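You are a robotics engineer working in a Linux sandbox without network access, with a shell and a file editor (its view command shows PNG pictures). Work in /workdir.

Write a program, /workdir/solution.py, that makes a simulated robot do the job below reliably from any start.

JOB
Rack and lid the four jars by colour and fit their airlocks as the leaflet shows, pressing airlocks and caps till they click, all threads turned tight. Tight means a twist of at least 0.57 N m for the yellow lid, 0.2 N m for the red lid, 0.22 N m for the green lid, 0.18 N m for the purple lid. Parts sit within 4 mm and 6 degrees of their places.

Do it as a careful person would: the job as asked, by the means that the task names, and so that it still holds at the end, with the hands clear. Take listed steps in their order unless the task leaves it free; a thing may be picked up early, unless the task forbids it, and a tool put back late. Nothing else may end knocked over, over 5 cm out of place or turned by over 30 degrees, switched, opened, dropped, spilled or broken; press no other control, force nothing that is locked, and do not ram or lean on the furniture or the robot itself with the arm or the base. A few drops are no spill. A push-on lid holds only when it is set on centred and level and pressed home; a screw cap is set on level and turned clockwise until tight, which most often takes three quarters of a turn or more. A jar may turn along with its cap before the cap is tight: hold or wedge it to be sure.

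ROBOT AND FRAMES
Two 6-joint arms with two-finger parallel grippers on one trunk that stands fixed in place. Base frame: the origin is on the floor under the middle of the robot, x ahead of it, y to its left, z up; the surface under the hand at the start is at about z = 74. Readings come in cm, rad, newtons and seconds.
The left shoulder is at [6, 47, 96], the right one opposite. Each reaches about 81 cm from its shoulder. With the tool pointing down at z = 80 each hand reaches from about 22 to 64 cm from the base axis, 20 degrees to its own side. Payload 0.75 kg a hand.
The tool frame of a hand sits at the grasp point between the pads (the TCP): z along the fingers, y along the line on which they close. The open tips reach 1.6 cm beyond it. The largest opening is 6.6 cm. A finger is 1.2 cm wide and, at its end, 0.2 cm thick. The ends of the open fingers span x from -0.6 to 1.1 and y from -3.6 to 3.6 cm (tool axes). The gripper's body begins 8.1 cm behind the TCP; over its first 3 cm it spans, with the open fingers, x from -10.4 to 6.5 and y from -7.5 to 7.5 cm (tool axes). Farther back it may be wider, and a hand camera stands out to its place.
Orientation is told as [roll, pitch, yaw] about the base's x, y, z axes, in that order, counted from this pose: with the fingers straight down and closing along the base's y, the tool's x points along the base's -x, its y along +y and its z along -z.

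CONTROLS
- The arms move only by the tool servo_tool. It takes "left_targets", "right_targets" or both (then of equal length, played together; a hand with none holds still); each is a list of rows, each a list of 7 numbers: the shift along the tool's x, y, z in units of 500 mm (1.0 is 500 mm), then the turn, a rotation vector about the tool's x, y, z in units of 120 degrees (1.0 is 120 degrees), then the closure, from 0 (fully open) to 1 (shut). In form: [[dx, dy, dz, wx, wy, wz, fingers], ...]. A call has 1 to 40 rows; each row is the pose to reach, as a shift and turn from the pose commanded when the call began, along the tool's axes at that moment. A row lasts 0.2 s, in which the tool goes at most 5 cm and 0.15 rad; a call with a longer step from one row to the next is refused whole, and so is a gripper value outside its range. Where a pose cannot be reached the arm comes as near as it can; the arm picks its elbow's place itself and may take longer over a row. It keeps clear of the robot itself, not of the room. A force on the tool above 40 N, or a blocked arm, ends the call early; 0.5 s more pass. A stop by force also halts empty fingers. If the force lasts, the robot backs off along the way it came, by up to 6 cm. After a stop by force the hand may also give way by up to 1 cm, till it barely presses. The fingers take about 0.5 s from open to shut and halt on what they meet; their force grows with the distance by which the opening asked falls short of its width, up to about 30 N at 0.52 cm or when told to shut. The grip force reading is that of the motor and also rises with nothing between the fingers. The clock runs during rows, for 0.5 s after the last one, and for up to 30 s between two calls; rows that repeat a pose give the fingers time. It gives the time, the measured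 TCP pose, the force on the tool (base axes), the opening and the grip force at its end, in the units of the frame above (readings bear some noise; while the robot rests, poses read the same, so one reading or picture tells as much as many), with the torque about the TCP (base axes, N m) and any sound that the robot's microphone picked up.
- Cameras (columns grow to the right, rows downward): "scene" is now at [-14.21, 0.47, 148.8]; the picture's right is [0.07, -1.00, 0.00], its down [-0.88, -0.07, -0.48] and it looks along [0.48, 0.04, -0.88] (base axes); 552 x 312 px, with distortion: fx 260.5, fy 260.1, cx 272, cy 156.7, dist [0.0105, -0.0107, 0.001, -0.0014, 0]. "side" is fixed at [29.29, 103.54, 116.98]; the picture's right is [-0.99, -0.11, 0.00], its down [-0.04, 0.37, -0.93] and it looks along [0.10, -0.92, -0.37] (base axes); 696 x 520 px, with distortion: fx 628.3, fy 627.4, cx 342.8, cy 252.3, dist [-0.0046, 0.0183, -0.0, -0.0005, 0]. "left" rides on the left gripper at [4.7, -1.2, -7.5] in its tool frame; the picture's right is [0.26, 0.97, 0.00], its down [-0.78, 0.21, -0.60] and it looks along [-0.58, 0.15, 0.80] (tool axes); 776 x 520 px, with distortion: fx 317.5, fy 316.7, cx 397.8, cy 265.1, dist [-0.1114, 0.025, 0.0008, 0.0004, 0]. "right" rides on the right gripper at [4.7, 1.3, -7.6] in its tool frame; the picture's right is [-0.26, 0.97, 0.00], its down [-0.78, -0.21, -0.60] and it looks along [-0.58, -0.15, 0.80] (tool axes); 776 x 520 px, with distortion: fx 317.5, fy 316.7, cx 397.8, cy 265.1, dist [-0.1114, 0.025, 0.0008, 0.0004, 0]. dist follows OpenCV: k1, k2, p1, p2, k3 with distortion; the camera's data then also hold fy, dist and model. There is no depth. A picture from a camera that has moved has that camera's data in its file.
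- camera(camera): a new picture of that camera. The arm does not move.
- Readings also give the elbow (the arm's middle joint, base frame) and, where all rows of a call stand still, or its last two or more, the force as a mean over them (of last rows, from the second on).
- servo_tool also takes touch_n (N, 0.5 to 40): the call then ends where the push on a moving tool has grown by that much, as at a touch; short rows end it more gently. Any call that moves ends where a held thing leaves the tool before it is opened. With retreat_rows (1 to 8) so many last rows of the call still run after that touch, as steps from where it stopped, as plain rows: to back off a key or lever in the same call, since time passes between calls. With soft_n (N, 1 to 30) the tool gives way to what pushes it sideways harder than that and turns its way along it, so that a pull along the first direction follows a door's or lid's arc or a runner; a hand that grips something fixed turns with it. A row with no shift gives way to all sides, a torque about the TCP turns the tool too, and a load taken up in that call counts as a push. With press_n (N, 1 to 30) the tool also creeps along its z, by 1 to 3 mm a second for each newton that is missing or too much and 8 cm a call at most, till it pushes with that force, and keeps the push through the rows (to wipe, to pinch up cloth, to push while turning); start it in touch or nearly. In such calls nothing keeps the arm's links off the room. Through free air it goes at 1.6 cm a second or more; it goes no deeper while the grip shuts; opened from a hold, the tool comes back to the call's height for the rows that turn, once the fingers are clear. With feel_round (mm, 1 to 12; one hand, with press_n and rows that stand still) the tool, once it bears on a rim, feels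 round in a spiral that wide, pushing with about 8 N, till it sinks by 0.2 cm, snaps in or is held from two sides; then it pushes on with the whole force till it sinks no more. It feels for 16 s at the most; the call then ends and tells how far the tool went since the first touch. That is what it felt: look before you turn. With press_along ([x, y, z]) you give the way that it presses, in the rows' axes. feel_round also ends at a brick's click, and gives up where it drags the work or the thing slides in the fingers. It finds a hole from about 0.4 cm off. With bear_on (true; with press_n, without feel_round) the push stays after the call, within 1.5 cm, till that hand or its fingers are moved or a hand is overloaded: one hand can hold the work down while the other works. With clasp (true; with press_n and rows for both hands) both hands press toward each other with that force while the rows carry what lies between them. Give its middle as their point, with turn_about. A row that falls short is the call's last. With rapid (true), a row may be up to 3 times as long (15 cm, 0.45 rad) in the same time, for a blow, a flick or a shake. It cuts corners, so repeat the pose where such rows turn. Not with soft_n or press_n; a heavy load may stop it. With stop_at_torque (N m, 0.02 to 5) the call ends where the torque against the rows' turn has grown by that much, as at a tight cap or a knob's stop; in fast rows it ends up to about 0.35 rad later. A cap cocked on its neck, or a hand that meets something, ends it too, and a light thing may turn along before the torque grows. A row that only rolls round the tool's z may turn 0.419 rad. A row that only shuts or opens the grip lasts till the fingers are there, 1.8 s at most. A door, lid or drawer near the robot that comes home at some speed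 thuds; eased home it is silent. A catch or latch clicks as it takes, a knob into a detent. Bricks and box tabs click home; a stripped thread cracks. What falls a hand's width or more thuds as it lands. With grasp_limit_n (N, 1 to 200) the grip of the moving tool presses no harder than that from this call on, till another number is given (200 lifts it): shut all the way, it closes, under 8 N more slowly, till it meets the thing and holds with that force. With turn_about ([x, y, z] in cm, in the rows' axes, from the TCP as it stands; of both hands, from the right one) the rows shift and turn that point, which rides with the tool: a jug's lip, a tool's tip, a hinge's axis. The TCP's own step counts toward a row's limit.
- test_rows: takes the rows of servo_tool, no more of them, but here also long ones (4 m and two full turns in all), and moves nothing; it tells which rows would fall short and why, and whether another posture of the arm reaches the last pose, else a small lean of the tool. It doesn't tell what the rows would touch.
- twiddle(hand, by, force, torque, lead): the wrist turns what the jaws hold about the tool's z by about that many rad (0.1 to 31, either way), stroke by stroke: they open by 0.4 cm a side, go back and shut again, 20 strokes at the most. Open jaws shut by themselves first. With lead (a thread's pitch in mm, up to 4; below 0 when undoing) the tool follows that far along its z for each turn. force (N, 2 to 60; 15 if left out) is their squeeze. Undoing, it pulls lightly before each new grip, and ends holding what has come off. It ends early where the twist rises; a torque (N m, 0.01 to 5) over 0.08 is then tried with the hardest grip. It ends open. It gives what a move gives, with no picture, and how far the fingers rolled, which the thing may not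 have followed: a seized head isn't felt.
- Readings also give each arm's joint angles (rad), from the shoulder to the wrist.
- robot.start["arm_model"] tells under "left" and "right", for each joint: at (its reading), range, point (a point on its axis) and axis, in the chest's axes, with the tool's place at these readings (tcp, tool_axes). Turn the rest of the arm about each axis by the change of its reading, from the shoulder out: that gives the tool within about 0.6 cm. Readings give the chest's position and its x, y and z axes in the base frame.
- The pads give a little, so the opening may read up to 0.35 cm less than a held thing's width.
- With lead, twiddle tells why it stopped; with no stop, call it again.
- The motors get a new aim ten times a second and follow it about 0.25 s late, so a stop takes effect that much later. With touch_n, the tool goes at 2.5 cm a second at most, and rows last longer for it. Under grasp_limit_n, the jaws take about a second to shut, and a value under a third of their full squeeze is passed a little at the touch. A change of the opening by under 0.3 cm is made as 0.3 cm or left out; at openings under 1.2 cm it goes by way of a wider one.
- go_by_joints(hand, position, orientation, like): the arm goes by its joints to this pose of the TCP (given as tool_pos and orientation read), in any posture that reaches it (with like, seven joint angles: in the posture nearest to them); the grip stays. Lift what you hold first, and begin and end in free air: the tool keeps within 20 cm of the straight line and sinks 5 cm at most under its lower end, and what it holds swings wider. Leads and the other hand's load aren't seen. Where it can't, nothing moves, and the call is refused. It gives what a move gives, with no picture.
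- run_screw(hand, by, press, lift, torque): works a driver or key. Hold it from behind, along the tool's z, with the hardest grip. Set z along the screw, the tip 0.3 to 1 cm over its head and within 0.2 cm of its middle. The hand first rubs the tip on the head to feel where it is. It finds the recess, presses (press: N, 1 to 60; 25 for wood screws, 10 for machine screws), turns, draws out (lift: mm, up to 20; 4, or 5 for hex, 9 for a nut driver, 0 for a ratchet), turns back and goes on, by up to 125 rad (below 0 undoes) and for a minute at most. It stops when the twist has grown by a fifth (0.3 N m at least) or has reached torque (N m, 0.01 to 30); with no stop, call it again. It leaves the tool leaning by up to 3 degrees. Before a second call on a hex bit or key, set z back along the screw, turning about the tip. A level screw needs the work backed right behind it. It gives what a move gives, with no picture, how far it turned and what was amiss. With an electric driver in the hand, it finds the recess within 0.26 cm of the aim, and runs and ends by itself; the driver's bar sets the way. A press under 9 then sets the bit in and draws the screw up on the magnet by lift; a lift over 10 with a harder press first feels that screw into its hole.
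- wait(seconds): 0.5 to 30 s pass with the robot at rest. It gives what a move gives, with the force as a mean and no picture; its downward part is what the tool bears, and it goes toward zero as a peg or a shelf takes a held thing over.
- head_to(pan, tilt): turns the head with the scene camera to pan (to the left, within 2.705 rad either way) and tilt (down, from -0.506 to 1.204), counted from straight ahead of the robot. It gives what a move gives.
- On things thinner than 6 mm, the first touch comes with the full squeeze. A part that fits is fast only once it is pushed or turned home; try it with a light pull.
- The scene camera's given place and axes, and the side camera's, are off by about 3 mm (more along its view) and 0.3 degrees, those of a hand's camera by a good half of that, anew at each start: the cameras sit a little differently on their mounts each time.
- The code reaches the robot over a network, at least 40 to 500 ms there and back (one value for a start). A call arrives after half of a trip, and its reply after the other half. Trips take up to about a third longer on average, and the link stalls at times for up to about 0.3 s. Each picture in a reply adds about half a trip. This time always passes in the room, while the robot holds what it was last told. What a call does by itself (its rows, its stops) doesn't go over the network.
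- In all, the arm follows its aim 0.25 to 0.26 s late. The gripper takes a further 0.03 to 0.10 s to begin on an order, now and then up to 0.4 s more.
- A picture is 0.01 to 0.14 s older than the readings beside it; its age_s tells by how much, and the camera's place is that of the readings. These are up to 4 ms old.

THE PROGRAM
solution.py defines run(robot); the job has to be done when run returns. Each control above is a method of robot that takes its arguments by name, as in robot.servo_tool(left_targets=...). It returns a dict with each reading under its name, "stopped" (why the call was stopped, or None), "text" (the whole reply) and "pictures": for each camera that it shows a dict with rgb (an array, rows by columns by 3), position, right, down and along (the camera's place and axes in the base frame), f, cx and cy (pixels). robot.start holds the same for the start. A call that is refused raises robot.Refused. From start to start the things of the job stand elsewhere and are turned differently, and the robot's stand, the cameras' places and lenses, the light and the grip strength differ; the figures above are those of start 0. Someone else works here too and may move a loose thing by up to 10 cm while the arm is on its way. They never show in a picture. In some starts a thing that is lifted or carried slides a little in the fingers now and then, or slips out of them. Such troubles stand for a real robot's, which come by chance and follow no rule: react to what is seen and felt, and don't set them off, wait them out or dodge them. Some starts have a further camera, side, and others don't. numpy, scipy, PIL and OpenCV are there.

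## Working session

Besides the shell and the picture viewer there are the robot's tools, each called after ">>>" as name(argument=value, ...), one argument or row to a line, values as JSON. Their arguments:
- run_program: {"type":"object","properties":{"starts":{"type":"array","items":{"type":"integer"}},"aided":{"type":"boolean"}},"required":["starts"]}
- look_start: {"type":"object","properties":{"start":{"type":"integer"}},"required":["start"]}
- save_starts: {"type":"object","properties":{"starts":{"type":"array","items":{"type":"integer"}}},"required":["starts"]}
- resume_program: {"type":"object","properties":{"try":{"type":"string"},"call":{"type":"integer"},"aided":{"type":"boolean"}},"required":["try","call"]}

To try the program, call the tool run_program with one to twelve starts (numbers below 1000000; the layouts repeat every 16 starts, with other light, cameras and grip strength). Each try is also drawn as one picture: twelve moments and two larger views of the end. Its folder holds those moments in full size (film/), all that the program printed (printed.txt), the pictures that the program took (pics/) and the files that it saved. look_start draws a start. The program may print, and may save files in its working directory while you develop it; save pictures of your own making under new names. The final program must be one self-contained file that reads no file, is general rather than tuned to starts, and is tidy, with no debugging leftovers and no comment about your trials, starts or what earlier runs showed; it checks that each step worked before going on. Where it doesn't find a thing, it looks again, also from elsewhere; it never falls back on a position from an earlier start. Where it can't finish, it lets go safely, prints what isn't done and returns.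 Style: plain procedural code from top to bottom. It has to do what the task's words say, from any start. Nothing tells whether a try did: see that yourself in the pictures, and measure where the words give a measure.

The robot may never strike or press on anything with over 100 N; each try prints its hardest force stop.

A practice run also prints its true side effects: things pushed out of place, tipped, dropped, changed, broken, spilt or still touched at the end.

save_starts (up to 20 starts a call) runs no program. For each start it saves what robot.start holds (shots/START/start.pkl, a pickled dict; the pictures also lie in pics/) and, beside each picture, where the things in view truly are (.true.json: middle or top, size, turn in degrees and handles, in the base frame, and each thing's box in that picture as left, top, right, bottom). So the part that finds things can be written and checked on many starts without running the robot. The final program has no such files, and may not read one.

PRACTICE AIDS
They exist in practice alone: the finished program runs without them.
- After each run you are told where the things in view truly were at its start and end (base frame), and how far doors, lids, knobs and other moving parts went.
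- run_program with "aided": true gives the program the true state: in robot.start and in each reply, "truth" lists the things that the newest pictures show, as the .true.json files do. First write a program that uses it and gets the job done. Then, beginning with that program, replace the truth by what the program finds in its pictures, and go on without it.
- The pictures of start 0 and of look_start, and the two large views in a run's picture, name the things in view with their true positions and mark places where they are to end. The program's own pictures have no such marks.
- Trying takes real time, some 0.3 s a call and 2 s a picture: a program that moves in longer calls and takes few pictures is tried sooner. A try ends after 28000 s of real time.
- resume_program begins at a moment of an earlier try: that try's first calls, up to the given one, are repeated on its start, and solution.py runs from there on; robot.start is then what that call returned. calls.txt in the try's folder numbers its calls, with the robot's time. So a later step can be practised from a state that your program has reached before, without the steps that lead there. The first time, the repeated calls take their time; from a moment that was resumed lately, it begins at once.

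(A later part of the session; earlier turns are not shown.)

```bash
cd /workdir && cat src/c_*.py src/d_*.py
```

```text
# ---------------------------------------------------------------- pictures

def make_view(picture):
    """The picture with its lens and with its camera's frame as the robot tells it."""
    left, _, right = np.linalg.svd(np.array([picture["right"], picture["down"], picture["along"]]).T)
    rgb = cv2.GaussianBlur(np.asarray(picture["rgb"], np.float32), (0, 0), 0.7)
    lens = (picture["f"], picture.get("fy", picture["f"]), picture["cx"] - 0.5, picture["cy"] - 0.5,
            *picture.get("dist", np.zeros(5))[:4])
    return {"rgb": rgb, "lens": lens, "frame": pose(picture["position"], left @ right),
            "hidden": np.zeros(rgb.shape[:2], np.uint8)}


def project(view, points):
    """Pixels of points; points behind the camera fall far outside the picture."""
    fx, fy, cx, cy, k1, k2, p1, p2 = view["lens"]
    inner = to_inner(view["frame"], points)
    depth = np.maximum(inner[..., 2], 0.25 * norm(inner[..., :2]) + 1e-6)
    x, y = inner[..., 0] / depth, inner[..., 1] / depth
    r2 = x * x + y * y
    gain = 1 + k1 * r2 + k2 * r2 * r2
    return np.stack([fx * (x * gain + 2 * p1 * x * y + p2 * (r2 + 2 * x * x)) + cx,
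                     fy * (y * gain + 2 * p2 * x * y + p1 * (r2 + 2 * y * y)) + cy], -1)


def sight_lines(view, pixels):
    fx, fy, cx, cy = view["lens"][:4]
    flat = cv2.undistortPoints(np.asarray(pixels, float).reshape(-1, 1, 2),
                               np.array([[fx, 0, cx], [0, fy, cy], [0, 0, 1]]), np.array(view["lens"][4:]))
    lines = unit(np.c_[flat.reshape(-1, 2), np.ones(len(flat))]) @ view["frame"][:3, :3].T
    return lines.reshape(np.shape(pixels)[:-1] + (3,))


def point_at_height(view, pixels, z):
    lines, eye = sight_lines(view, pixels), view["frame"][:3, 3]
    return eye + lines * ((z - eye[2]) / np.minimum(lines[..., 2:], -1e-3))


def in_sight(view, pixels, border=3):
    height, width = view["hidden"].shape
    x, y = np.rint(np.clip(pixels, -1, 9999)).astype(int).T
    inside = (x >= border) & (x < width - border) & (y >= border) & (y < height - border)
    return (inside & (view["hidden"][np.clip(y, 0, height - 1), np.clip(x, 0, width - 1)] == 0)).T


def sample(image, pixels):
    flat = np.asarray(pixels, np.float32).reshape(len(pixels), -1, 2)
    values = cv2.remap(image, flat[..., 0], flat[..., 1], cv2.INTER_LINEAR, borderMode=cv2.BORDER_REPLICATE)
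    return values.reshape(np.shape(pixels)[:-1] + image.shape[2:])


def hide_fingers(view, tool, opening):
    blend = np.linspace(0, 1, 5)[:, None, None, None]
    for side in (-1, 1):
        for piece in FINGER:
            corners = (piece + [0, opening / 2, 0]) * [1, side, 1]
            points = (corners[:, None] * blend + corners[None] * (1 - blend)).reshape(-1, 3)
            pixels = np.clip(project(view, to_outer(tool, points)), -3000, 3000)
            cv2.fillConvexPoly(view["hidden"], cv2.convexHull(pixels.astype(np.int32)), 1)
    near = cv2.dilate(view["hidden"], np.ones((25, 25), np.uint8)) > 0
    core = cv2.erode(view["hidden"], np.ones((13, 13), np.uint8)) > 0
    black = (view["rgb"].max(2) < 75) & (np.ptp(view["rgb"], axis=2) < 28)
    view["hidden"] = cv2.dilate((core | (near & black)).astype(np.uint8), np.ones((7, 7), np.uint8))


def chroma(rgb):
    logs = np.log(rgb + 8)
    return logs[..., 0] - logs[..., 1], logs[..., 2] - logs[..., 1]


def likeness(rgb, colour):
    """How well pixels match a part's colour, from 0 to 1."""
    red, blue = chroma(rgb)
    if colour == "yellow":
        return ramp(-red - blue, 0.28, 0.44) * ramp(red, -0.05, 0.03)
    if colour == "red":
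        return ramp(red + blue, 0.1, 0.3) * ramp(-blue, -0.15, -0.05) * ramp(red, 0.2, 0.35)
    if colour == "green":
        return ramp(-red, 0.03, 0.15) * ramp(-blue, 0.08, 0.2)
    if colour == "purple":
        return ramp(red, 0.03, 0.13) * ramp(blue, 0.05, 0.2)
    if colour == "blue":
        return ramp(blue - red, 0.15, 0.35) * ramp(-red, 0.0, 0.1) * ramp(blue, -0.02, 0.06)
    grey = ramp(-np.hypot(red - 0.03, blue + 0.05), -0.3, -0.16)
    return grey * (ramp(rgb[..., 1], 60, 110) if colour == "white" else ramp(rgb[..., 1], 45, 70))


# ---------------------------------------------------------------- matching shapes to edges

def outline_of(kind, frame, eye):
    """The edge points that face the eye: position, tangent, outward direction, cue, edge number."""
    rows, eye = SHAPES[kind]["edges"], to_inner(frame, eye)
    toward = unit(eye - rows[:, :3])
    a, b = ((rows[:, i:i + 3] * toward).sum(1) + (norm(rows[:, i:i + 3]) == 0) for i in (6, 9))
    is_outline = (np.maximum(a, b) > 0.03) & (np.minimum(a, b) < 0.03)
    cue = np.where(is_outline, rows[:, 15], np.where(np.minimum(a, b) > 0.15, rows[:, 16], 0))
    outward = np.where(is_outline[:, None], rows[:, 6:9] + rows[:, 9:12], rows[:, 12:15])
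    found = [np.c_[rows[:, :6], outward, cue, rows[:, 17]][cue > 0]]
    for number, (r0, z0, r1, z1, flank_cue) in enumerate(SHAPES[kind]["flanks"]):
        cosine = (r0 + (r1 - r0) * (eye[2] - z0) / (z1 - z0)) / (norm(eye[:2]) + 1e-9)
        if abs(cosine) < 0.8:
            for side in (-1, 1):
                angle = np.arctan2(eye[1], eye[0]) + side * np.arccos(cosine)
                radial = np.array([np.cos(angle), np.sin(angle), 0])
                line = straight(radial * r0 + UP * z0, radial * r1 + UP * z1, UP, UP, radial, flank_cue, "none", 0.33)
                found.append(np.c_[line[:, :6], line[:, 12:16], np.full(len(line), 100 + number)])
    found, rotation = np.vstack(found), frame[:3, :3].T
    return np.c_[to_outer(frame, found[:, :3]), found[:, 3:6] @ rotation, found[:, 6:9] @ rotation, found[:, 9:]]


def slab_span(start, way, low, high):
    way = np.where(abs(way) < 1e-9, 1e-9, way)
    a, b = (low - start) / way, (high - start) / way
    return np.minimum(a, b), np.maximum(a, b)


def blocks_sight(solid, frame, points, eye, grow):
    """Which of the points the thing hides from the eye."""
    start = to_inner(frame, points)
    way = to_inner(frame, eye) - start
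    blocked = np.zeros(len(points), bool)
    for middle, half in solid["boxes"]:
        enter, leave = slab_span(start - middle, way, -np.array(half) - grow, np.array(half) + grow)
        blocked |= np.maximum(enter.max(1), 0) < np.minimum(leave.min(1), 1)
    for radius, low, high in solid["drums"]:
        enter, leave = slab_span(start[:, 2], way[:, 2], low - grow, high + grow)
        length2 = (way[:, :2] ** 2).sum(1) + 1e-9
        nearest = -(start[:, :2] * way[:, :2]).sum(1) / length2
        room = (radius + grow) ** 2 - ((start[:, :2] + nearest[:, None] * way[:, :2]) ** 2).sum(1)
        half = np.sqrt(np.maximum(room, 0) / length2)
        blocked |= np.maximum(np.maximum(enter, nearest - half), 0) < np.minimum(np.minimum(leave, nearest + half), 1)
    return blocked


def visible_edges(view, thing, scene):
    """The thing's edge points that this picture can show, with their pixels and pixel gradients."""
    eye = view["frame"][:3, 3]
    rows = outline_of(thing["kind"], thing["pose"], eye)
    whole = max(len(rows), 1)
    rows = rows[in_sight(view, project(view, rows[:, :3]))]
    line = thing["pose"][:3, 3] - eye
    reach = np.hypot(SHAPES[thing["kind"]]["radius"], SHAPES[thing["kind"]]["half"])
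    for other in scene:
        offset = other["pose"][:3, 3] - eye
        apart = norm(offset - line * np.clip(offset @ line / (line @ line), 0, 1))
        other_reach = np.hypot(SHAPES[other["kind"]]["radius"], SHAPES[other["kind"]]["half"])
        if len(rows) and other["name"] != thing["name"] and apart < reach + other_reach:
            lifted = rows[:, :3] + 0.5 * unit(eye - rows[:, :3])
            grow = -0.2 if SHAPES[other["kind"]]["boxes"] else 0.1
            rows = rows[~blocks_sight(SHAPES[other["kind"]], other["pose"], lifted, eye, grow)]
    if len(rows) and thing["kind"] in ("airlock", "holder"):
        lifted = rows[:, :3] + 0.8 * unit(eye - rows[:, :3])
        rows = rows[~blocks_sight(SHAPES[thing["kind"]], thing["pose"], lifted, eye, -0.1)]
    pixels = project(view, rows[:, :3])
    slopes = (project(view, rows[:, None, :3] + 0.01 * np.eye(3)) - pixels[:, None]) / 0.01
    tangent, outward = (np.einsum("nk,nkp->np", rows[:, i:i + 3], slopes) for i in (3, 6))
    normal = unit(tangent[:, ::-1] * [1, -1])
    normal *= np.where((normal * outward).sum(1) < 0, -1, 1)[:, None]
    return {"points": rows[:, :3], "pixels": pixels, "normal": normal, "cue": rows[:, 9].astype(int),
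            "number": rows[:, 10].astype(int), "slope": np.einsum("nkp,np->nk", slopes, normal),
            "share": len(rows) / whole}


def cue_response(cue, colour, profile):
    """Along each profile: a strength that peaks on an edge, and how much that edge is of the sought sort."""
    inside, middle, outside = profile[:, :-6], profile[:, 3:-3], profile[:, 6:]
    if cue in ("line", "pale line"):
        weights = [-1 / 3] * 3 if cue == "line" else [0, 0, 1]
        a, m, b = inside @ weights, middle @ weights, outside @ weights
        return 2 * m - a - b, ramp((m - np.maximum(a, b)) / (abs(a + b) / 2 + 10), 0.03, 0.15)
    strength = norm(profile[:, 4:-2] - profile[:, 2:-4])
    inside, outside = profile[:, 1:-5], profile[:, 5:-1]
    sharp = ramp(strength / (middle.mean(-1) + 25), 0.03, 0.16)
    lighter = np.log((inside.mean(-1) + 8) / (outside.mean(-1) + 8))
    if cue == "darker":
        fitting = ramp(-lighter, 0.02, 0.2)
    elif cue == "brighter":
        fitting = ramp(lighter, 0.02, 0.2)
    elif cue == "greyer":
        fitting = ramp(np.subtract(*chroma(outside)) - np.subtract(*chroma(inside)), 0.03, 0.16)
        fitting *= ramp(inside[..., 1], 40, 60)
    elif cue == "hole":
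        fitting = ramp(-lighter, 0.1, 0.4) * likeness(outside, colour)
    elif cue == "top":
        fitting = likeness(inside, colour) * ramp(lighter, 0.0, 0.15)
    elif cue == "crease":
        fitting = likeness(inside, colour) * likeness(outside, colour) * ramp(abs(lighter), 0.04, 0.2)
    else:
        colour = colour if cue == "own" else cue
        fitting = likeness(inside, colour) * (1 - 0.85 * likeness(profile[:, 6:], colour))
    return strength, sharp * fitting


def search_edges(view, edges, colour, reach):
    """Adds to each edge point its likeliest matches along the normal: offsets in pixels, and scores."""
    steps = np.arange(-reach - 4, reach + 5)
    normal = edges["normal"]
    spots = edges["pixels"][:, None] + steps[:, None] * normal[:, None]
    along = (normal[:, ::-1] * [1, -1])[:, None]
    profile = sum(sample(view["rgb"], spots + k * along) for k in (-1, 0, 1)) / 3
    strength = np.zeros((len(normal), 2 * reach + 3))
    score = np.zeros_like(strength)
    for cue in np.unique(edges["cue"]):
        rows = edges["cue"] == cue
        strength[rows], score[rows] = cue_response(CUES[cue], colour, profile[rows])
    before, here, after = strength[:, :-2], strength[:, 1:-1], strength[:, 2:]
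    score = score[:, 1:-1] * (here > before) * (here >= after) * in_sight(view, spots[:, 4:-4], 2)
    offset = steps[4:-4] + np.clip(0.5 * (after - before) / np.maximum(2 * here - before - after, 1e-6), -0.5, 0.5)
    best = np.argsort(0.002 * abs(offset) * (score > 0) - score, axis=1)[:, :3]
    edges["offset"] = np.take_along_axis(offset, best, 1)
    edges["score"] = np.take_along_axis(score, best, 1)
    return edges


def pose_slopes(edges, pivot):
    """Pixels that each edge point moves along its normal for a shift, and a turn about the pivot."""
    return np.c_[edges["slope"], np.cross(edges["points"] - pivot, edges["slope"])]


def agreement(offset, score, moved, width):
    return score * np.exp(-0.5 * ((offset - moved[..., None]) / width) ** 2)


def match_of(edges):
    """From 0 to 1: how well the edge points lie on their matches."""
    width = np.hypot(1.5, 0.04 * norm(edges["slope"]))[:, None]
    return agreement(edges["offset"], edges["score"], np.zeros(len(width)), width).max(1).mean()


def solve_edges(slopes, offset, score, information, mean, width, noise):
    """The step that best lays the edge points on their matches, given a Gaussian belief about it.

    Matches are weighed softly within a width that shrinks. Also returns the points' weights.
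    """
    step = np.zeros(len(mean))
    for width in np.geomspace(width, np.maximum(0.4 * width, 0.9), 5):
        pull = agreement(offset, score, slopes @ step, width)
        total = pull.sum(1)
        aim = (pull * offset).sum(1) / (total + 1e-9)
        weight = total / (total + 0.25) / (noise ** 2 + (width - 0.9) ** 2)
        step = np.linalg.solve(information + slopes.T @ (slopes * weight[:, None]),
                               information @ mean + slopes.T @ (weight * aim))
    return step, weight


# ---------------------------------------------------------------- the belief about arms and things
# One Kalman filter holds the errors of both arms, those of the cameras, and each thing's pose
# relative to what carries it. A twist is a small motion: velocity at the origin, then turn.

OFFSETS, BASE, FLEX, PLAY, MOUNT = slice(0, 6), slice(6, 12), slice(12, 18), slice(18, 24), slice(24, 30)
ARM_SPREAD = np.r_[0.02, 0.015, 0.015, 0.06, 0.045, 0.05, [0.6] * 3, [0.004] * 3,
                   1e-5, 0.002, 0.004, 0.006, 0.015, 1e-5, [0.03] * 3, [0.002] * 3, [0.2, 0.2, 0.3], [0.004] * 3]
HEAD_SPREAD = np.r_[[0.4] * 3, [0.006] * 3]
SLOTS = {"left": slice(0, 30), "right": slice(30, 60), "scene": slice(60, 66)}
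STATE_SIZE = 66 + 6 * 23
LINK_WEIGHTS = np.array([0.0, 9.0, 6.0, 4.0, 0.0, 9.0])

ROBOT = {}
ARM = {}
THINGS = {}
BELIEF = {}


def spread(sideways, vertical, tilt, spin=1e-3):
    return np.array([sideways, sideways, vertical, tilt, tilt, spin])


def begin(robot):
    start = robot.start
    ROBOT.update(robot=robot, reading=start, heard="")
    THINGS.clear()
    BELIEF.update(errors=np.zeros(66), cov=np.diag(np.r_[ARM_SPREAD, ARM_SPREAD, HEAD_SPREAD,
                                                         np.ones(STATE_SIZE - 66)] ** 2))
    for hand in HANDS:
        ARM[hand] = {"mount": inverse(read_pose(start, hand)) @ make_view(start["pictures"][hand])["frame"],
                     "command": read_pose(start, hand), "doubt": 10.0, "closure": 0.0, "push": 0.0, "bound": False}
    take_reading(start)


def take_reading(reading):
    ROBOT["reading"] = reading
    for hand in HANDS:
        ARM[hand].update(angles=read_angles(reading, hand), opening=reading[hand + "_grip_width"])
        match_angles(hand, read_pose(reading, hand))
    refresh()


def match_angles(hand, told):
    """Trims the joint angles, which are read coarsely, to the tool pose, which is read finely."""
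    slopes = jacobian(hand, ARM[hand]["angles"]) * np.c_[[1, 1, 1, 20, 20, 20]]
    miss = step_between(tool_at(hand, ARM[hand]["angles"]), told) * [1, 1, 1, 20, 20, 20]
    ARM[hand]["angles"] = ARM[hand]["angles"] + np.linalg.solve(slopes.T @ slopes + np.eye(6), slopes.T @ miss)


def gravity_load(hand, angles):
    tool, points, axes = arm_chain(hand, angles)
    middles = (points + np.vstack([points[1:], points[5]])) / 2
    return np.array([axes[j] @ np.cross(UP, LINK_WEIGHTS[j:] @ (middles[j:] - points[j])) for j in range(6)]) / 100


def base_error(hand):
    error = BELIEF["errors"][SLOTS[hand]][BASE]
    return shifted(turned_about(np.eye(4), SHOULDER[hand], error[3:]), error[:3])


def joint_error(hand, angles):
    errors = BELIEF["errors"][SLOTS[hand]]
    return errors[OFFSETS] + errors[FLEX] * gravity_load(hand, angles)


def true_angles(hand):
    return ARM[hand]["angles"] + joint_error(hand, ARM[hand]["angles"])


def carrier_pose(name):
    if name is None:
        return np.eye(4)
    return ARM[name]["tool"] if name in HANDS else carrier_pose(THINGS[name]["on"]) @ THINGS[name]["local"]


def refresh():
    for hand in HANDS:
        ARM[hand]["tool"] = nudged(base_error(hand) @ tool_at(hand, true_angles(hand)),
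                                   BELIEF["errors"][SLOTS[hand]][PLAY])
    for thing in THINGS.values():
        thing["pose"] = carrier_pose(thing["name"])


def forget(slots, deviations):
    cov = BELIEF["cov"]
    cov[slots, :] = 0
    cov[:, slots] = 0
    cov[slots, slots] = np.diag(np.square(deviations))


def loosen(thing, deviations):
    BELIEF["cov"][thing["slots"], thing["slots"]] += np.diag(np.square(deviations))


def set_thing(thing, frame, deviations, on=None):
    """Believes anew where a thing is, and what carries it."""
    thing.update(on=on, local=inverse(carrier_pose(on)) @ frame, known=True)
    forget(thing["slots"], deviations)
    refresh()


def add_thing(name, kind, colour):
    first = 66 + 6 * len(THINGS)
    THINGS[name] = {"name": name, "kind": kind, "colour": colour, "slots": slice(first, first + 6), "on": None,
                    "local": np.eye(4), "pose": np.eye(4), "known": False, "match": 0.0, "share": 0.0,
                    "way_up": 0.0, "fitted": False, "tight": False}
    return THINGS[name]


def known_things():
    return [thing for thing in THINGS.values() if thing["known"]]


def hand_holding(thing):
    return thing["on"] if thing["on"] in HANDS + (None,) else hand_holding(THINGS[thing["on"]])


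def step_twists(axes, pivot):
    return np.block([[axes, np.cross(pivot, axes.T).T], [np.zeros((3, 3)), axes]])


def carrier_twists(name):
    """How a hand or thing moves for a change of each number in the state."""
    if name is None:
        return np.zeros((6, STATE_SIZE))
    if name not in HANDS:
        thing = THINGS[name]
        twists = carrier_twists(thing["on"])
        twists[:, thing["slots"]] = step_twists(carrier_pose(thing["on"])[:3, :3], thing["pose"][:3, 3])
        return twists
    twists = np.zeros((6, STATE_SIZE))
    _, points, axes = arm_chain(name, true_angles(name))
    own = twists[:, SLOTS[name]]
    own[:, OFFSETS] = np.r_[np.cross(points, axes).T, axes.T]
    own[:, FLEX] = own[:, OFFSETS] * gravity_load(name, ARM[name]["angles"])
    own[:, BASE] = step_twists(np.eye(3), SHOULDER[name])
    own[:, PLAY] = step_twists(np.eye(3), ARM[name]["tool"][:3, 3])
    return twists


def place_camera(view):
    """Puts the view's camera where the belief has it, and returns its twists."""
    camera = view["camera"]
    errors = BELIEF["errors"][SLOTS[camera]]
    if camera == "scene":
        view["frame"] = nudged(view["told"], errors)
        twists = np.zeros((6, STATE_SIZE))
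        twists[:, SLOTS[camera]] = step_twists(np.eye(3), view["frame"][:3, 3])
    else:
        view["frame"] = ARM[camera]["tool"] @ nudged(ARM[camera]["mount"], errors[MOUNT])
        twists = carrier_twists(camera)
        twists[:, SLOTS[camera]][:, MOUNT] = step_twists(ARM[camera]["tool"][:3, :3], view["frame"][:3, 3])
    return twists


def apply_step(step):
    BELIEF["errors"] += step[:66]
    for thing in known_things():
        thing["local"] = nudged(thing["local"], step[thing["slots"]])
    refresh()


def matched_edges(view, thing, reach):
    edges = visible_edges(view, thing, known_things())
    return search_edges(view, edges, thing["colour"], reach) if len(edges["pixels"]) >= 6 else None


def correct_belief(view, things):
    """Fits the whole belief to the edges of these things; in the end only those count that match."""
    root = np.linalg.cholesky(BELIEF["cov"] + 1e-12 * np.eye(STATE_SIZE))
    total = np.zeros(STATE_SIZE)
    for share in (1, 0.5, 0.25, 0):
        own = place_camera(view)
        rows = [(np.zeros((1, STATE_SIZE)), np.zeros((1, 3)), np.zeros((1, 3)), np.ones(1), np.ones(1))]
        for thing in things:
            edges = visible_edges(view, thing, known_things())
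            if len(edges["pixels"]) >= 6:
                slopes = pose_slopes(edges, 0) @ ((carrier_twists(thing["name"]) - own) @ root)
                reach = max(3, int(share * np.clip(2.5 * norm(slopes).mean(), 7, 26)))
                search_edges(view, edges, thing["colour"], reach)
                if share or match_of(edges) > 0.7 * SURE_MATCH[thing["kind"]]:
                    rows.append((slopes, edges["offset"], edges["score"], np.full(len(slopes), reach / 2),
                                 np.hypot(1.2, 0.06 * norm(edges["slope"]))))
        slopes, offset, score, width, noise = (np.concatenate(column) for column in zip(*rows))
        step, weight = solve_edges(slopes, offset, score, np.eye(STATE_SIZE), -total, width, noise)
        total += step
        apply_step(root @ step)
    cov = root @ np.linalg.solve(np.eye(STATE_SIZE) + slopes.T @ (slopes * weight[:, None]), root.T)
    BELIEF["cov"] = (cov + cov.T) / 2
    place_camera(view)


def colour_marks():
    marks = [([x + side, -3.8, 1.8], colour) for colour, x in SOCKET_X.items() for side in (-1.6, 1.6)]
    return to_outer(THINGS["rack"]["pose"], [mark[0] for mark in marks]), np.array([mark[1] for mark in marks])


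def align_roughly(view):
    """Finds a hand camera that may be many degrees off, by laying the known patches of colour on the picture."""
    twists = place_camera(view)
    points, colours = colour_marks()
    maps = {colour: (likeness(view["rgb"], colour) * (view["hidden"] == 0)).astype(np.float32)
            for colour in set(colours)}
    root = np.linalg.cholesky(twists @ BELIEF["cov"] @ twists.T)
    mean, cov, random = np.zeros(6), np.eye(6), np.random.default_rng(0)
    for blur in (9, 6, 4, 4):
        tries = random.multivariate_normal(mean, cov, 2500)
        moves = (tries @ root.T)[:, None]
        pixels = project(view, points - moves[..., :3] - np.cross(moves[..., 3:], points))
        seen = np.zeros(pixels.shape[:2])
        for colour, colour_map in maps.items():
            seen[:, colours == colour] = sample(cv2.GaussianBlur(colour_map, (0, 0), blur), pixels[:, colours == colour])
        worth = np.where(in_sight(view, pixels), np.log(0.05 + seen), -1.0).sum(1) - 0.25 * (tries ** 2).sum(1)
        best = tries[np.argsort(-worth)[:50]]
        mean, cov = best.mean(0), 1.2 * np.cov(best.T)
    apply_step(BELIEF["cov"] @ twists.T @ np.linalg.solve(root.T, mean))
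    place_camera(view)


def take_view(camera):
    view = make_view(ROBOT["robot"].camera(camera=camera)["pictures"][camera])
    view.update(camera=camera, told=view["frame"])
    if camera in HANDS:
        match_angles(camera, view["told"] @ inverse(ARM[camera]["mount"]))
        play = slice(SLOTS[camera].start + PLAY.start, SLOTS[camera].start + PLAY.stop)
        forget(play, ARM_SPREAD[PLAY])
        BELIEF["errors"][play] = 0
        refresh()
    place_camera(view)
    if camera in HANDS:
        hide_fingers(view, ARM[camera]["tool"], ARM[camera]["opening"])
    return view
```

```bash
cd /workdir && cat src/e_*.py src/f_*.py
```

```text
# ---------------------------------------------------------------- finding things

TABLE = {"outline": np.array([[19, -75], [95, -75], [95, 90], [19, 90]], np.float32), "leaflet": None}
FURNITURE = []
CARRIERS = ("rack", "board", "holder")


def ground_grid(xs, ys, z):
    x, y = np.meshgrid(xs, ys, indexing="ij")
    return np.stack([x, y, np.full(x.shape, z)], -1)


def table_margin(points):
    """How far points lie inside the table's outline."""
    corners = TABLE["outline"]
    inward = unit(np.roll(corners, -1, 0) - corners)[:, ::-1] * [-1, 1]
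    return ((points[..., None, :2] - corners) * inward).sum(-1).min(-1)


def wood_colour(view):
    """How warm wood looks in this picture, and the tint and the brightness of the pale table top."""
    points = ground_grid(np.arange(20, 90), np.arange(-70, 90), TABLE_Z)
    pixels = project(view, points)
    rgb = sample(view["rgb"], pixels)[in_sight(view, pixels) & (table_margin(points) > 2)]
    rgb = np.vstack([rgb[np.subtract(*chroma(rgb)) > 0.4], [215, 170, 110]])
    red, blue = chroma(rgb)
    return np.median(red - blue), np.percentile(red + blue, 25), np.percentile(rgb[:, 1], 70)


def colour_map(view, colour):
    if colour not in view:
        if colour in ("wood", "pale wood", "clear"):
            (red, blue), (warmth, tint, pale) = chroma(view["rgb"]), wood_colour(view)
            view["wood"] = ramp(red - blue - warmth, -0.24, -0.12)
            view["pale wood"] = ramp(view["rgb"][..., 1] / pale, 0.68, 0.85) * view["wood"]
            view["clear"] = ((1 - view["wood"]) * ramp(view["rgb"][..., 1], 55, 75)
                             * ramp(-abs(red + blue - tint - 0.15), -0.4, -0.3) * ramp(red - blue, -0.4, -0.25))
        else:
            view[colour] = likeness(view["rgb"], colour)
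    return view[colour].astype(np.float32)


def largest_patch(mask):
    _, labels, stats, _ = cv2.connectedComponentsWithStats(cv2.morphologyEx(np.uint8(mask), cv2.MORPH_OPEN, np.ones((3, 3))))
    return labels == 1 + np.argmax(np.r_[stats[1:, 4], 0])


def find_table(view):
    """Notes the table's outline and the leaflet that leans on it."""
    points = ground_grid(np.arange(19, 100, 0.5), np.arange(-80, 100, 0.5), TABLE_Z)
    pixels = project(view, points)
    wood = largest_patch((sample(colour_map(view, "wood"), pixels) > 0.6) & in_sight(view, pixels))
    if wood.sum() > 5000:
        TABLE["outline"] = cv2.convexHull(cv2.boxPoints(cv2.minAreaRect(np.float32(points[wood][:, :2]))))[:, 0]
    paper = cv2.morphologyEx(np.uint8(sample(colour_map(view, "clear"), pixels) > 0.6), cv2.MORPH_CLOSE, np.ones((3, 3)))
    paper = points[largest_patch(cv2.morphologyEx(paper, cv2.MORPH_OPEN, np.ones((1, 25))) * (table_margin(points) > 3))]
    if len(paper) > 300:
        foot = paper[paper[:, 0] < paper[:, 0].min() + 5]
        low, high = foot.min(0), foot.max(0)
        FURNITURE.append(({"drums": [], "boxes": [([7, 0, 12], [7, (high[1] - low[1]) / 2 + 2, 16])]},
                          pose([low[0] - 0.7, (low[1] + high[1]) / 2, TABLE_Z], turn([0, 33 * DEG, 0]))))


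def carrier_marks(kind):
    """Points on a rack or board with the colour that is there (weight 1) or is not (weight -1)."""
    if kind == "rack":
        return [([[x + side, -3.8, 1.8] for side in (-2, 0, 2)], colour, 1) for colour, x in SOCKET_X.items()]
    half_x, half_y, top = SHAPES[kind]["boxes"][0][1]
    return [(np.vstack([np.linspace(a, b, 12)[1:-1] + 1.3 * weight * out
                        for a, b, out in rectangle_sides(-top * UP, half_x, half_y)]), "pale wood", weight)
            for weight in (1, -1)]


def find_carrier(view, thing, ys):
    """Looks for the rack or a board with its middle in this range of y."""
    middles = ground_grid(np.arange(26, 64, 0.8), ys, TABLE_Z + SHAPES[thing["kind"]]["half"]).reshape(-1, 1, 3)
    marks, tries = carrier_marks(thing["kind"]), []
    maps = {colour: cv2.GaussianBlur(colour_map(view, colour), (0, 0), 1.5) for _, colour, _ in marks}
    for yaw in np.arange(-126, -53, 3) * DEG:
        worth = sum(weight * sample(maps[colour], project(view, middles + points @ turn([0, 0, yaw]).T)).mean(1)
                    for points, colour, weight in marks) / sum(weight > 0 for _, _, weight in marks)
        tries.append((worth.max(), pose(middles[np.argmax(worth), 0], turn([0, 0, yaw]))))
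    worth, frame = max(tries, key=lambda found: found[0])
    if worth > 0.25:
        set_thing(thing, frame, spread(0.8, 0.02, 0.001, 0.04))
        if thing["kind"] == "rack" or view["camera"] in HANDS:
            correct_belief(view, [thing])


def support_heights(point, radius):
    """The heights of what lies under a disc about the point."""
    spots = point + radius * np.array([[0, 0, 0], [1, 0, 0], [-1, 0, 0], [0, 1, 0], [0, -1, 0]])
    heights = np.full(len(spots), TABLE_Z)
    for thing in known_things():
        for middle, half in SHAPES[thing["kind"]]["boxes"]:
            over = (abs(to_inner(thing["pose"], spots) - middle) < half)[:, :2].all(1)
            heights[over] = np.maximum(heights[over], TABLE_Z + SHAPES[thing["kind"]]["half"] + middle[2] + half[2])
    return heights


def leaning_axes(tilt, count):
    angle = np.linspace(0, 2 * np.pi, count, endpoint=False)
    return list(np.c_[np.sin(tilt) * np.cos(angle), np.sin(tilt) * np.sin(angle), np.full(count, np.cos(tilt))])


def resting_height(kind, axis):
    """How high a part's middle is over a flat support."""
    return max(radius * norm(axis[:2]) - min(low * axis[2], high * axis[2]) for radius, low, high in SHAPES[kind]["drums"])


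def resting_poses(view, kind, pixel):
    """Ways in which a part could rest so that the middle of its colour shows at this pixel."""
    axes = [UP] + leaning_axes(90 * DEG, 24 if kind in SEE_THROUGH else 16)
    axes += leaning_axes(25 * DEG, 6 * (kind in ("lid", "cap")))
    poses = []
    for axis in axes:
        lift = 1.8 if kind == "airlock" and axis[2] == 1 else resting_height(kind, axis)
        for level in TABLE_Z + np.array([0, 1, 3.6, 4]):
            middle = point_at_height(view, pixel, level + lift + COLOUR_MIDDLE[kind] * axis[2]) - COLOUR_MIDDLE[kind] * axis
            if abs(support_heights(middle, 0.8) - level).min() < 0.1 and (lift != 1.8 or level > 77):
                poses.append(pose(middle, turn_onto(UP, axis)))
    return poses


def coloured_outlines(view, kind, frame):
    """Convex outlines, in pixels, that together cover the part's colour."""
    circle = np.array(leaning_axes(90 * DEG, 16))
    if kind == "jar":
        low, high = (project(view, to_outer(frame, 2.81 * circle + z * UP)) for z in (-0.3, 1.88))
        facing = (circle + np.roll(circle, 1, 0)) @ to_inner(frame, view["frame"][:3, 3]) / 2
        groups = [np.array([low[i - 1], low[i], high[i], high[i - 1]]) for i in range(16)
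                  if facing[i] >= min(2.8, facing.max())]
    elif kind == "rack":
        groups = [project(view, to_outer(frame, [a for a, _, _ in rectangle_sides(np.array([x, -3.8, 1.8]), 2.9, 1.1)]))
                  for x in SOCKET_X.values()]
    else:
        groups = [project(view, to_outer(frame, np.vstack([radius * circle + z * UP for z in (low, high)])))
                  for radius, low, high in SHAPES[kind]["drums"]]
    return [cv2.convexHull(np.float32(np.clip(group, -3000, 3000)))[:, 0] for group in groups]


def painted(size, outlines):
    canvas = np.zeros(size, np.uint8)
    for outline in outlines:
        cv2.fillConvexPoly(canvas, np.int32(outline * 16), 1, shift=4)
    return canvas


def unexplained(view, thing):
    """From -1 to 1: where the picture has this part's colour, leaving out what is hidden or taken by others."""
    outlines = [outline for other in known_things() if other is not thing
                for outline in coloured_outlines(view, other["kind"], other["pose"])]
    free = (view["hidden"] | cv2.dilate(painted(view["hidden"].shape, outlines), np.ones((3, 3)))) == 0
    if "on table" not in view:
        height, width = free.shape
        points = point_at_height(view, np.mgrid[1:height:4, 1:width:4][::-1].transpose(1, 2, 0), TABLE_Z)
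        fine = (table_margin(points) > 1).ravel()
        for solid, frame in FURNITURE:
            fine &= ~blocks_sight(solid, frame, points.reshape(-1, 3), view["frame"][:3, 3], 0.3)
        view["on table"] = cv2.resize(np.uint8(fine.reshape(points.shape[:2])), (width, height))
    return (2 * colour_map(view, thing["colour"]) * view["on table"] - 1) * free


def slide_onto(view, signs, kind, frame, reach):
    """Slides a resting pose to where its colour best covers the signs. Returns the worth and that pose."""
    outlines = coloured_outlines(view, kind, frame)
    low, high = np.vstack(outlines).min(0), np.vstack(outlines).max(0)
    scale = min(1.0, 36 / (high - low).max())
    size, border = np.int32((high - low) * scale) + 9, int(reach * scale) + 2
    inside = painted(size[::-1], [(outline - low) * scale + 4 for outline in outlines])
    rim = cv2.dilate(inside, np.ones((7, 7))) - cv2.dilate(inside, np.ones((3, 3)))
    window = cv2.warpAffine(signs, np.c_[np.eye(2) * scale, 4 + border - low * scale], tuple(map(int, size + 2 * border)))
    worth = cv2.matchTemplate(window, np.float32(0.65 * inside / inside.sum() - 0.35 * rim / rim.sum()), cv2.TM_CCORR)
    _, best, _, spot = cv2.minMaxLoc(worth)
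    pixel = project(view, frame[:3, 3]) + (np.array(spot) - border) / scale
    return best, pose(point_at_height(view, pixel, frame[2, 3]), frame[:3, :3])


def colour_patches(view, signs, kind):
    """Middle and extent, in pixels, of each patch of colour that is large enough to be this part."""
    mask = cv2.morphologyEx(np.uint8(signs > 0), cv2.MORPH_OPEN, np.ones((2, 2) if view["camera"] == "scene" else (4, 4)))
    _, _, stats, middles = cv2.connectedComponentsWithStats(cv2.morphologyEx(mask, cv2.MORPH_CLOSE, np.ones((5, 5))))
    patches = []
    for (_, _, width, height, area), middle in sorted(zip(stats[1:], middles[1:]), key=lambda patch: -patch[0][4]):
        distance = norm(point_at_height(view, middle, TABLE_Z + 3) - view["frame"][:3, 3])
        if area * (distance / view["lens"][0]) ** 2 > (1.2 if kind == "float" or view["camera"] == "scene" else 3):
            patches.append((middle, max(width, height), distance))
    return patches[:8]


def fit_alone(view, thing, frame, deviations, reaches=(7, 4, 3)):
    """A copy of the thing, moved from this pose onto the picture's edges, and rated."""
    trial, total = dict(thing, pose=frame), np.zeros(6)
    for reach in reaches:
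        edges = matched_edges(view, trial, reach)
        if edges:
            step = solve_edges(pose_slopes(edges, trial["pose"][:3, 3]), edges["offset"], edges["score"],
                               np.diag(deviations ** -2.0), -total, reach / 2, 1.2)[0]
            total += step
            trial["pose"] = nudged(trial["pose"], step)
    return rate(view, trial)


def best_sighting(view, thing, signs, middle, extent):
    """The likeliest resting pose of the part at one patch of its colour, if any is convincing."""
    kind = thing["kind"]
    tries = sorted((slide_onto(view, signs, kind, frame, extent / 3) for frame in resting_poses(view, kind, middle)),
                   key=lambda found: -found[0] - 0.08 * (found[1][2, 2] > 0.99))
    fits = [dict(fit_alone(view, thing, frame, spread(0.4, 0.2, 0.12, 0.12)), cover=worth)
            for worth, frame in tries[:8] if worth > 0.3]
    best = max(fits, default=None,
               key=lambda fit: fit["match"] * fit["share"] ** 0.3 + 0.5 * fit["cover"] + 0.06 * (fit["pose"][2, 2] > 0.99))
    return best if best and best["share"] > 0.5 and best["match"] > SURE_MATCH[kind] else None


def find_parts(view):
    """Looks in a hand's picture for all the parts that are missing."""
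    for sort in dict.fromkeys((thing["kind"], thing["colour"]) for thing in THINGS.values() if thing["kind"] not in CARRIERS):
        missing = [thing for thing in THINGS.values() if (thing["kind"], thing["colour"]) == sort and not thing["known"]]
        barren = [np.full(2, -99)]
        for thing in missing:
            signs = unexplained(view, thing)
            for middle, extent, distance in colour_patches(view, signs, thing["kind"]):
                if distance < 48 and norm(np.array(barren) - middle).min() > 3:
                    found = best_sighting(view, thing, signs, middle, extent)
                    if found:
                        accept_sighting(view, thing, found)
                        break
                    barren.append(middle)
            else:
                break


def accept_sighting(view, thing, found):
    for other in known_things():
        alike = other["kind"] == thing["kind"] and other["colour"] == thing["colour"] and other["on"] is None
        if alike and norm(other["pose"][:3, 3] - found["pose"][:3, 3]) < 1.3 * SHAPES[thing["kind"]]["radius"]:
            other["known"] = False
    frame, tilt = found["pose"], 0.15
    if thing["kind"] == "float" and frame[2, 2] > 0.9:
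        frame, tilt = pose(frame[:3, 3]), 0.01
    set_thing(thing, frame, spread(0.6, 0.45, tilt, tilt))
    correct_belief(view, [thing])
    thing.update(way_up=0.0, fitted=False)
    check_way_up(view, rate(view, thing))


def flipped(thing):
    """The thing's pose end for end, about the middle of what shows best."""
    middle = {"jar": 0.79, "airlock": 1.7}.get(thing["kind"], 0.0)
    return thing["pose"] @ pose([0, 0, 2 * middle], np.diag([1.0, -1.0, -1.0]))


def way_up_evidence(view, thing):
    """Above 0 if the top is at the end believed: a float's hollow and a jar's foot look dark."""
    eye = to_inner(thing["pose"], view["frame"][:3, 3])
    if thing["kind"] == "float":
        end = 1.7 * np.sign(eye[2]) * UP
        pixels = project(view, to_outer(thing["pose"], [end, unit(eye * [1, 1, 0])]))
        at_end, at_side = sample(view["rgb"], pixels)[:, 2] + 8
        clear = in_sight(view, pixels).all() * ramp(unit(eye - end) @ unit(end), 0.2, 0.4)
        return clear * np.sign(eye[2]) * np.clip(2 * np.log(at_end / at_side / 0.5), -1, 1)
    if thing["kind"] == "jar":
        upper = unit((unit(eye) + thing["pose"][2, :3]) * [1, 1, 0])
        arc = np.array([[turn(a * UP) @ upper * 2.7 + z * UP for z in np.linspace(-5.7, -4.8, 10)]
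                        for a in np.linspace(-0.7, 0.7, 7)])
        pixels = np.array([project(view, to_outer(frame, arc)) for frame in (thing["pose"], flipped(thing))])
        foot, beyond_mouth = np.median(sample(view["rgb"], pixels).mean(-1).min(-1), 1) + 8
        return in_sight(view, pixels).all() * np.clip(1.5 * np.log(beyond_mouth / foot), -1, 1)
    other_way = fit_alone(view, thing, flipped(thing), spread(0.2, 0.2, 0.05, 0.05), (4, 3))
    return np.clip(6 * (thing["match"] - other_way["match"]), -1, 1)


def check_way_up(view, thing):
    if thing["share"] > 0.5 and thing["pose"][2, 2] < 0.6 and thing["on"] is None:
        thing["way_up"] = min(thing["way_up"] + way_up_evidence(view, thing), 3.0)
        if thing["way_up"] < 0:
            thing.update(local=flipped(thing), way_up=-thing["way_up"])
            loosen(thing, spread(0.2, 0.1, 0.05, 0.05))
            refresh()


def rate(view, thing):
    """Notes which share of the thing's edges the picture can show, and how well those match."""
    edges = matched_edges(view, thing, 4)
    thing.update(share=edges["share"] if edges else 0.0, match=match_of(edges) if edges else 0.0)
    return thing


# ---------------------------------------------------------------- moving
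# The joints are soft springs with friction. Their torques tell how far each lags behind its command,
# so commands are led ahead by what friction and a wanted push will take.

STIFFNESS = np.array([180.0, 143.0, 280.0, 55.0, 110.0, 30.0])
FRICTION = np.array([0.38, 2.2, 1.55, 0.11, 0.33, 0.06])
UNBORNE = np.array([0.0, 0.45, 0.15, 0.0, 0.0, 0.0])
SAG = np.array([0.0, 0.002, 0.0015, 0.008, 0.008, 0.0])
FULL_OPENING = 6.6


def push_torques(hand, angles, push):
    """The joint torques with which the tool pushes down by so many N."""
    return -push * jacobian(hand, angles)[2] / 100


def motor_torques(hand):
    angles, push = ARM[hand]["angles"], ARM[hand]["push"]
    _, points, axes = arm_chain(hand, angles)
    force, moment = ROBOT["reading"][hand + "_ft_force"] - push * UP, ROBOT["reading"][hand + "_wrist_torque"]
    return push_torques(hand, angles, push) - np.cross(axes, points[4] - points) @ force / 100 - axes @ moment


def command_for(hand, angles, torques):
    return tool_at(hand, angles + torques / STIFFNESS - SAG * gravity_load(hand, angles))


def spring_torques(hand):
    """The joint torques that the lag behind the command tells."""
    angles = ARM[hand]["angles"]
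    return np.nan_to_num(angles_for(hand, ARM[hand]["command"]) - angles + SAG * gravity_load(hand, angles)) * STIFFNESS


def reckon_command(hand, added_doubt):
    """Blends the command as it was sent with the one that the torques tell."""
    arm = ARM[hand]
    felt = command_for(hand, arm["angles"], motor_torques(hand))
    doubt = arm["doubt"] + added_doubt
    gain = doubt / (doubt + (300 if arm["push"] or arm["bound"] else 1))
    arm.update(command=nudged(arm["command"], gain * step_between(arm["command"], felt)), doubt=doubt * (1 - gain))


def send_commands(commands, **options):
    """One servo call for one hand or both; steps that are too long are split. False if it was stopped."""
    rows = {hand: [ARM[hand]["command"]] for hand in commands}
    for poses in zip(*commands.values()):
        steps = [step_between(rows[hand][-1], command) for hand, command in zip(commands, poses)]
        parts = int(max(max(norm(step[:3]) / 4.8, norm(step[3:]) / 0.145) for step in steps)) + 1
        for hand, step in zip(commands, steps):
            rows[hand] += [nudged(rows[hand][-1], step * (i + 1) / parts) for i in range(parts)]
    for hand, poses in rows.items():
        options[hand + "_targets"] = [[*map(float, np.r_[step[:3, 3] / 50, turn_vector(step[:3, :3]) / (120 * DEG)]),
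                                       ARM[hand]["closure"]] for step in inverse(poses[0]) @ poses[1:41]]
    reading = ROBOT["robot"].servo_tool(**options)
    ROBOT["heard"] += reading["text"]
    take_reading(reading)
    for hand, poses in rows.items():
        moved = step_between(poses[0], poses[-1])
        ARM[hand]["command"] = poses[:41][-1]
        reckon_command(hand, 0.4 + (norm(moved[:3]) / 15) ** 2 + norm(moved[3:]) ** 2)
    if reading["stopped"]:
        for hand in HANDS:
            ARM[hand]["push"] = 0.0
            reckon_command(hand, 1e6)
    return not reading["stopped"]


def commands_along(hand, path, pushes):
    """Commanded poses that lead the soft arm along true joint angles while it pushes down so hard."""
    last = ARM[hand]["angles"]
    side = np.clip((spring_torques(hand) + UNBORNE) / FRICTION, -1, 1) * (ARM[hand]["push"] == 0)
    commands = []
    for angles, push in zip(path, pushes):
        motor = angles - joint_error(hand, angles)
        side = np.clip(side + (motor - last) / 0.0015, -1, 1)
        torques = push_torques(hand, angles, push) if push else side * FRICTION - UNBORNE
        commands.append(command_for(hand, motor, torques))
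        last = motor
    return commands + [commands[-1] if pushes[-1] else command_for(hand, last, -UNBORNE)]


def follow(paths, rest=1, push=0.0):
    """Leads the hands along paths of true joint angles. False if that is impossible or was stopped."""
    if any(np.isnan(path).any() for path in paths.values()):
        return False
    count = max(len(path) for path in paths.values()) + rest
    commands = {}
    for hand, path in paths.items():
        pushes = ARM[hand]["push"] + (push - ARM[hand]["push"]) * ramp(np.arange(count), -1, min(3, count - 1))
        commands[hand] = np.array(commands_along(hand, list(path) + [path[-1]] * (count - len(path)), pushes))
        ARM[hand]["push"] = push
    return all(send_commands({hand: poses[rows] for hand, poses in commands.items()})
               for rows in np.array_split(np.arange(count + 1), count // 24 + 1))


def goal_angles(hand, tools):
    """The true joint angles at which the hand truly has these poses."""
    return angles_for(hand, inverse(base_error(hand)) @ tools)


def line_path(hand, start, end, speed):
    """Joint angles along a straight line at about this many cm a second."""
    step = step_between(start, end)
    count = int(max(norm(step[:3]) / (0.2 * speed), norm(step[3:]) / min(0.1, 0.025 * speed))) + 1
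    return goal_angles(hand, np.array([nudged(start, step * (i + 1) / count) for i in range(count)]))


def go_straight(hand, goal, speed=10.0, rest=1, push=0.0):
    return follow({hand: line_path(hand, ARM[hand]["tool"], goal, speed)}, rest, push)


def settle(hand, goal, within=0.08, tries=3):
    """Repeats small corrections till the hand rests at the goal."""
    for _ in range(tries):
        miss = step_between(ARM[hand]["tool"], goal)
        if norm(miss[:3] * [1, 1, 0.5]) < within and norm(miss[3:]) < 0.15 * within:
            break
        go_straight(hand, goal, 3.0, 2)


def set_opening(hand, opening):
    ARM[hand]["closure"] = float(np.clip(1 - opening / FULL_OPENING, 0, 1))
    send_commands({hand: [ARM[hand]["command"]]})


def joint_path(hand, start, end, speed=18.0):
    probes = [tool_at(hand, start + (end - start) * s) for s in np.linspace(0, 1, 7)]
    steps = np.array([step_between(a, b) for a, b in zip(probes, probes[1:])])
    count = int(6 * max(norm(steps[:, :3]).max() / (0.2 * speed), norm(steps[:, 3:]).max() / 0.12)) + 1
    return start + (end - start) * np.c_[np.r_[0.3, 1:count + 1] / count]
```

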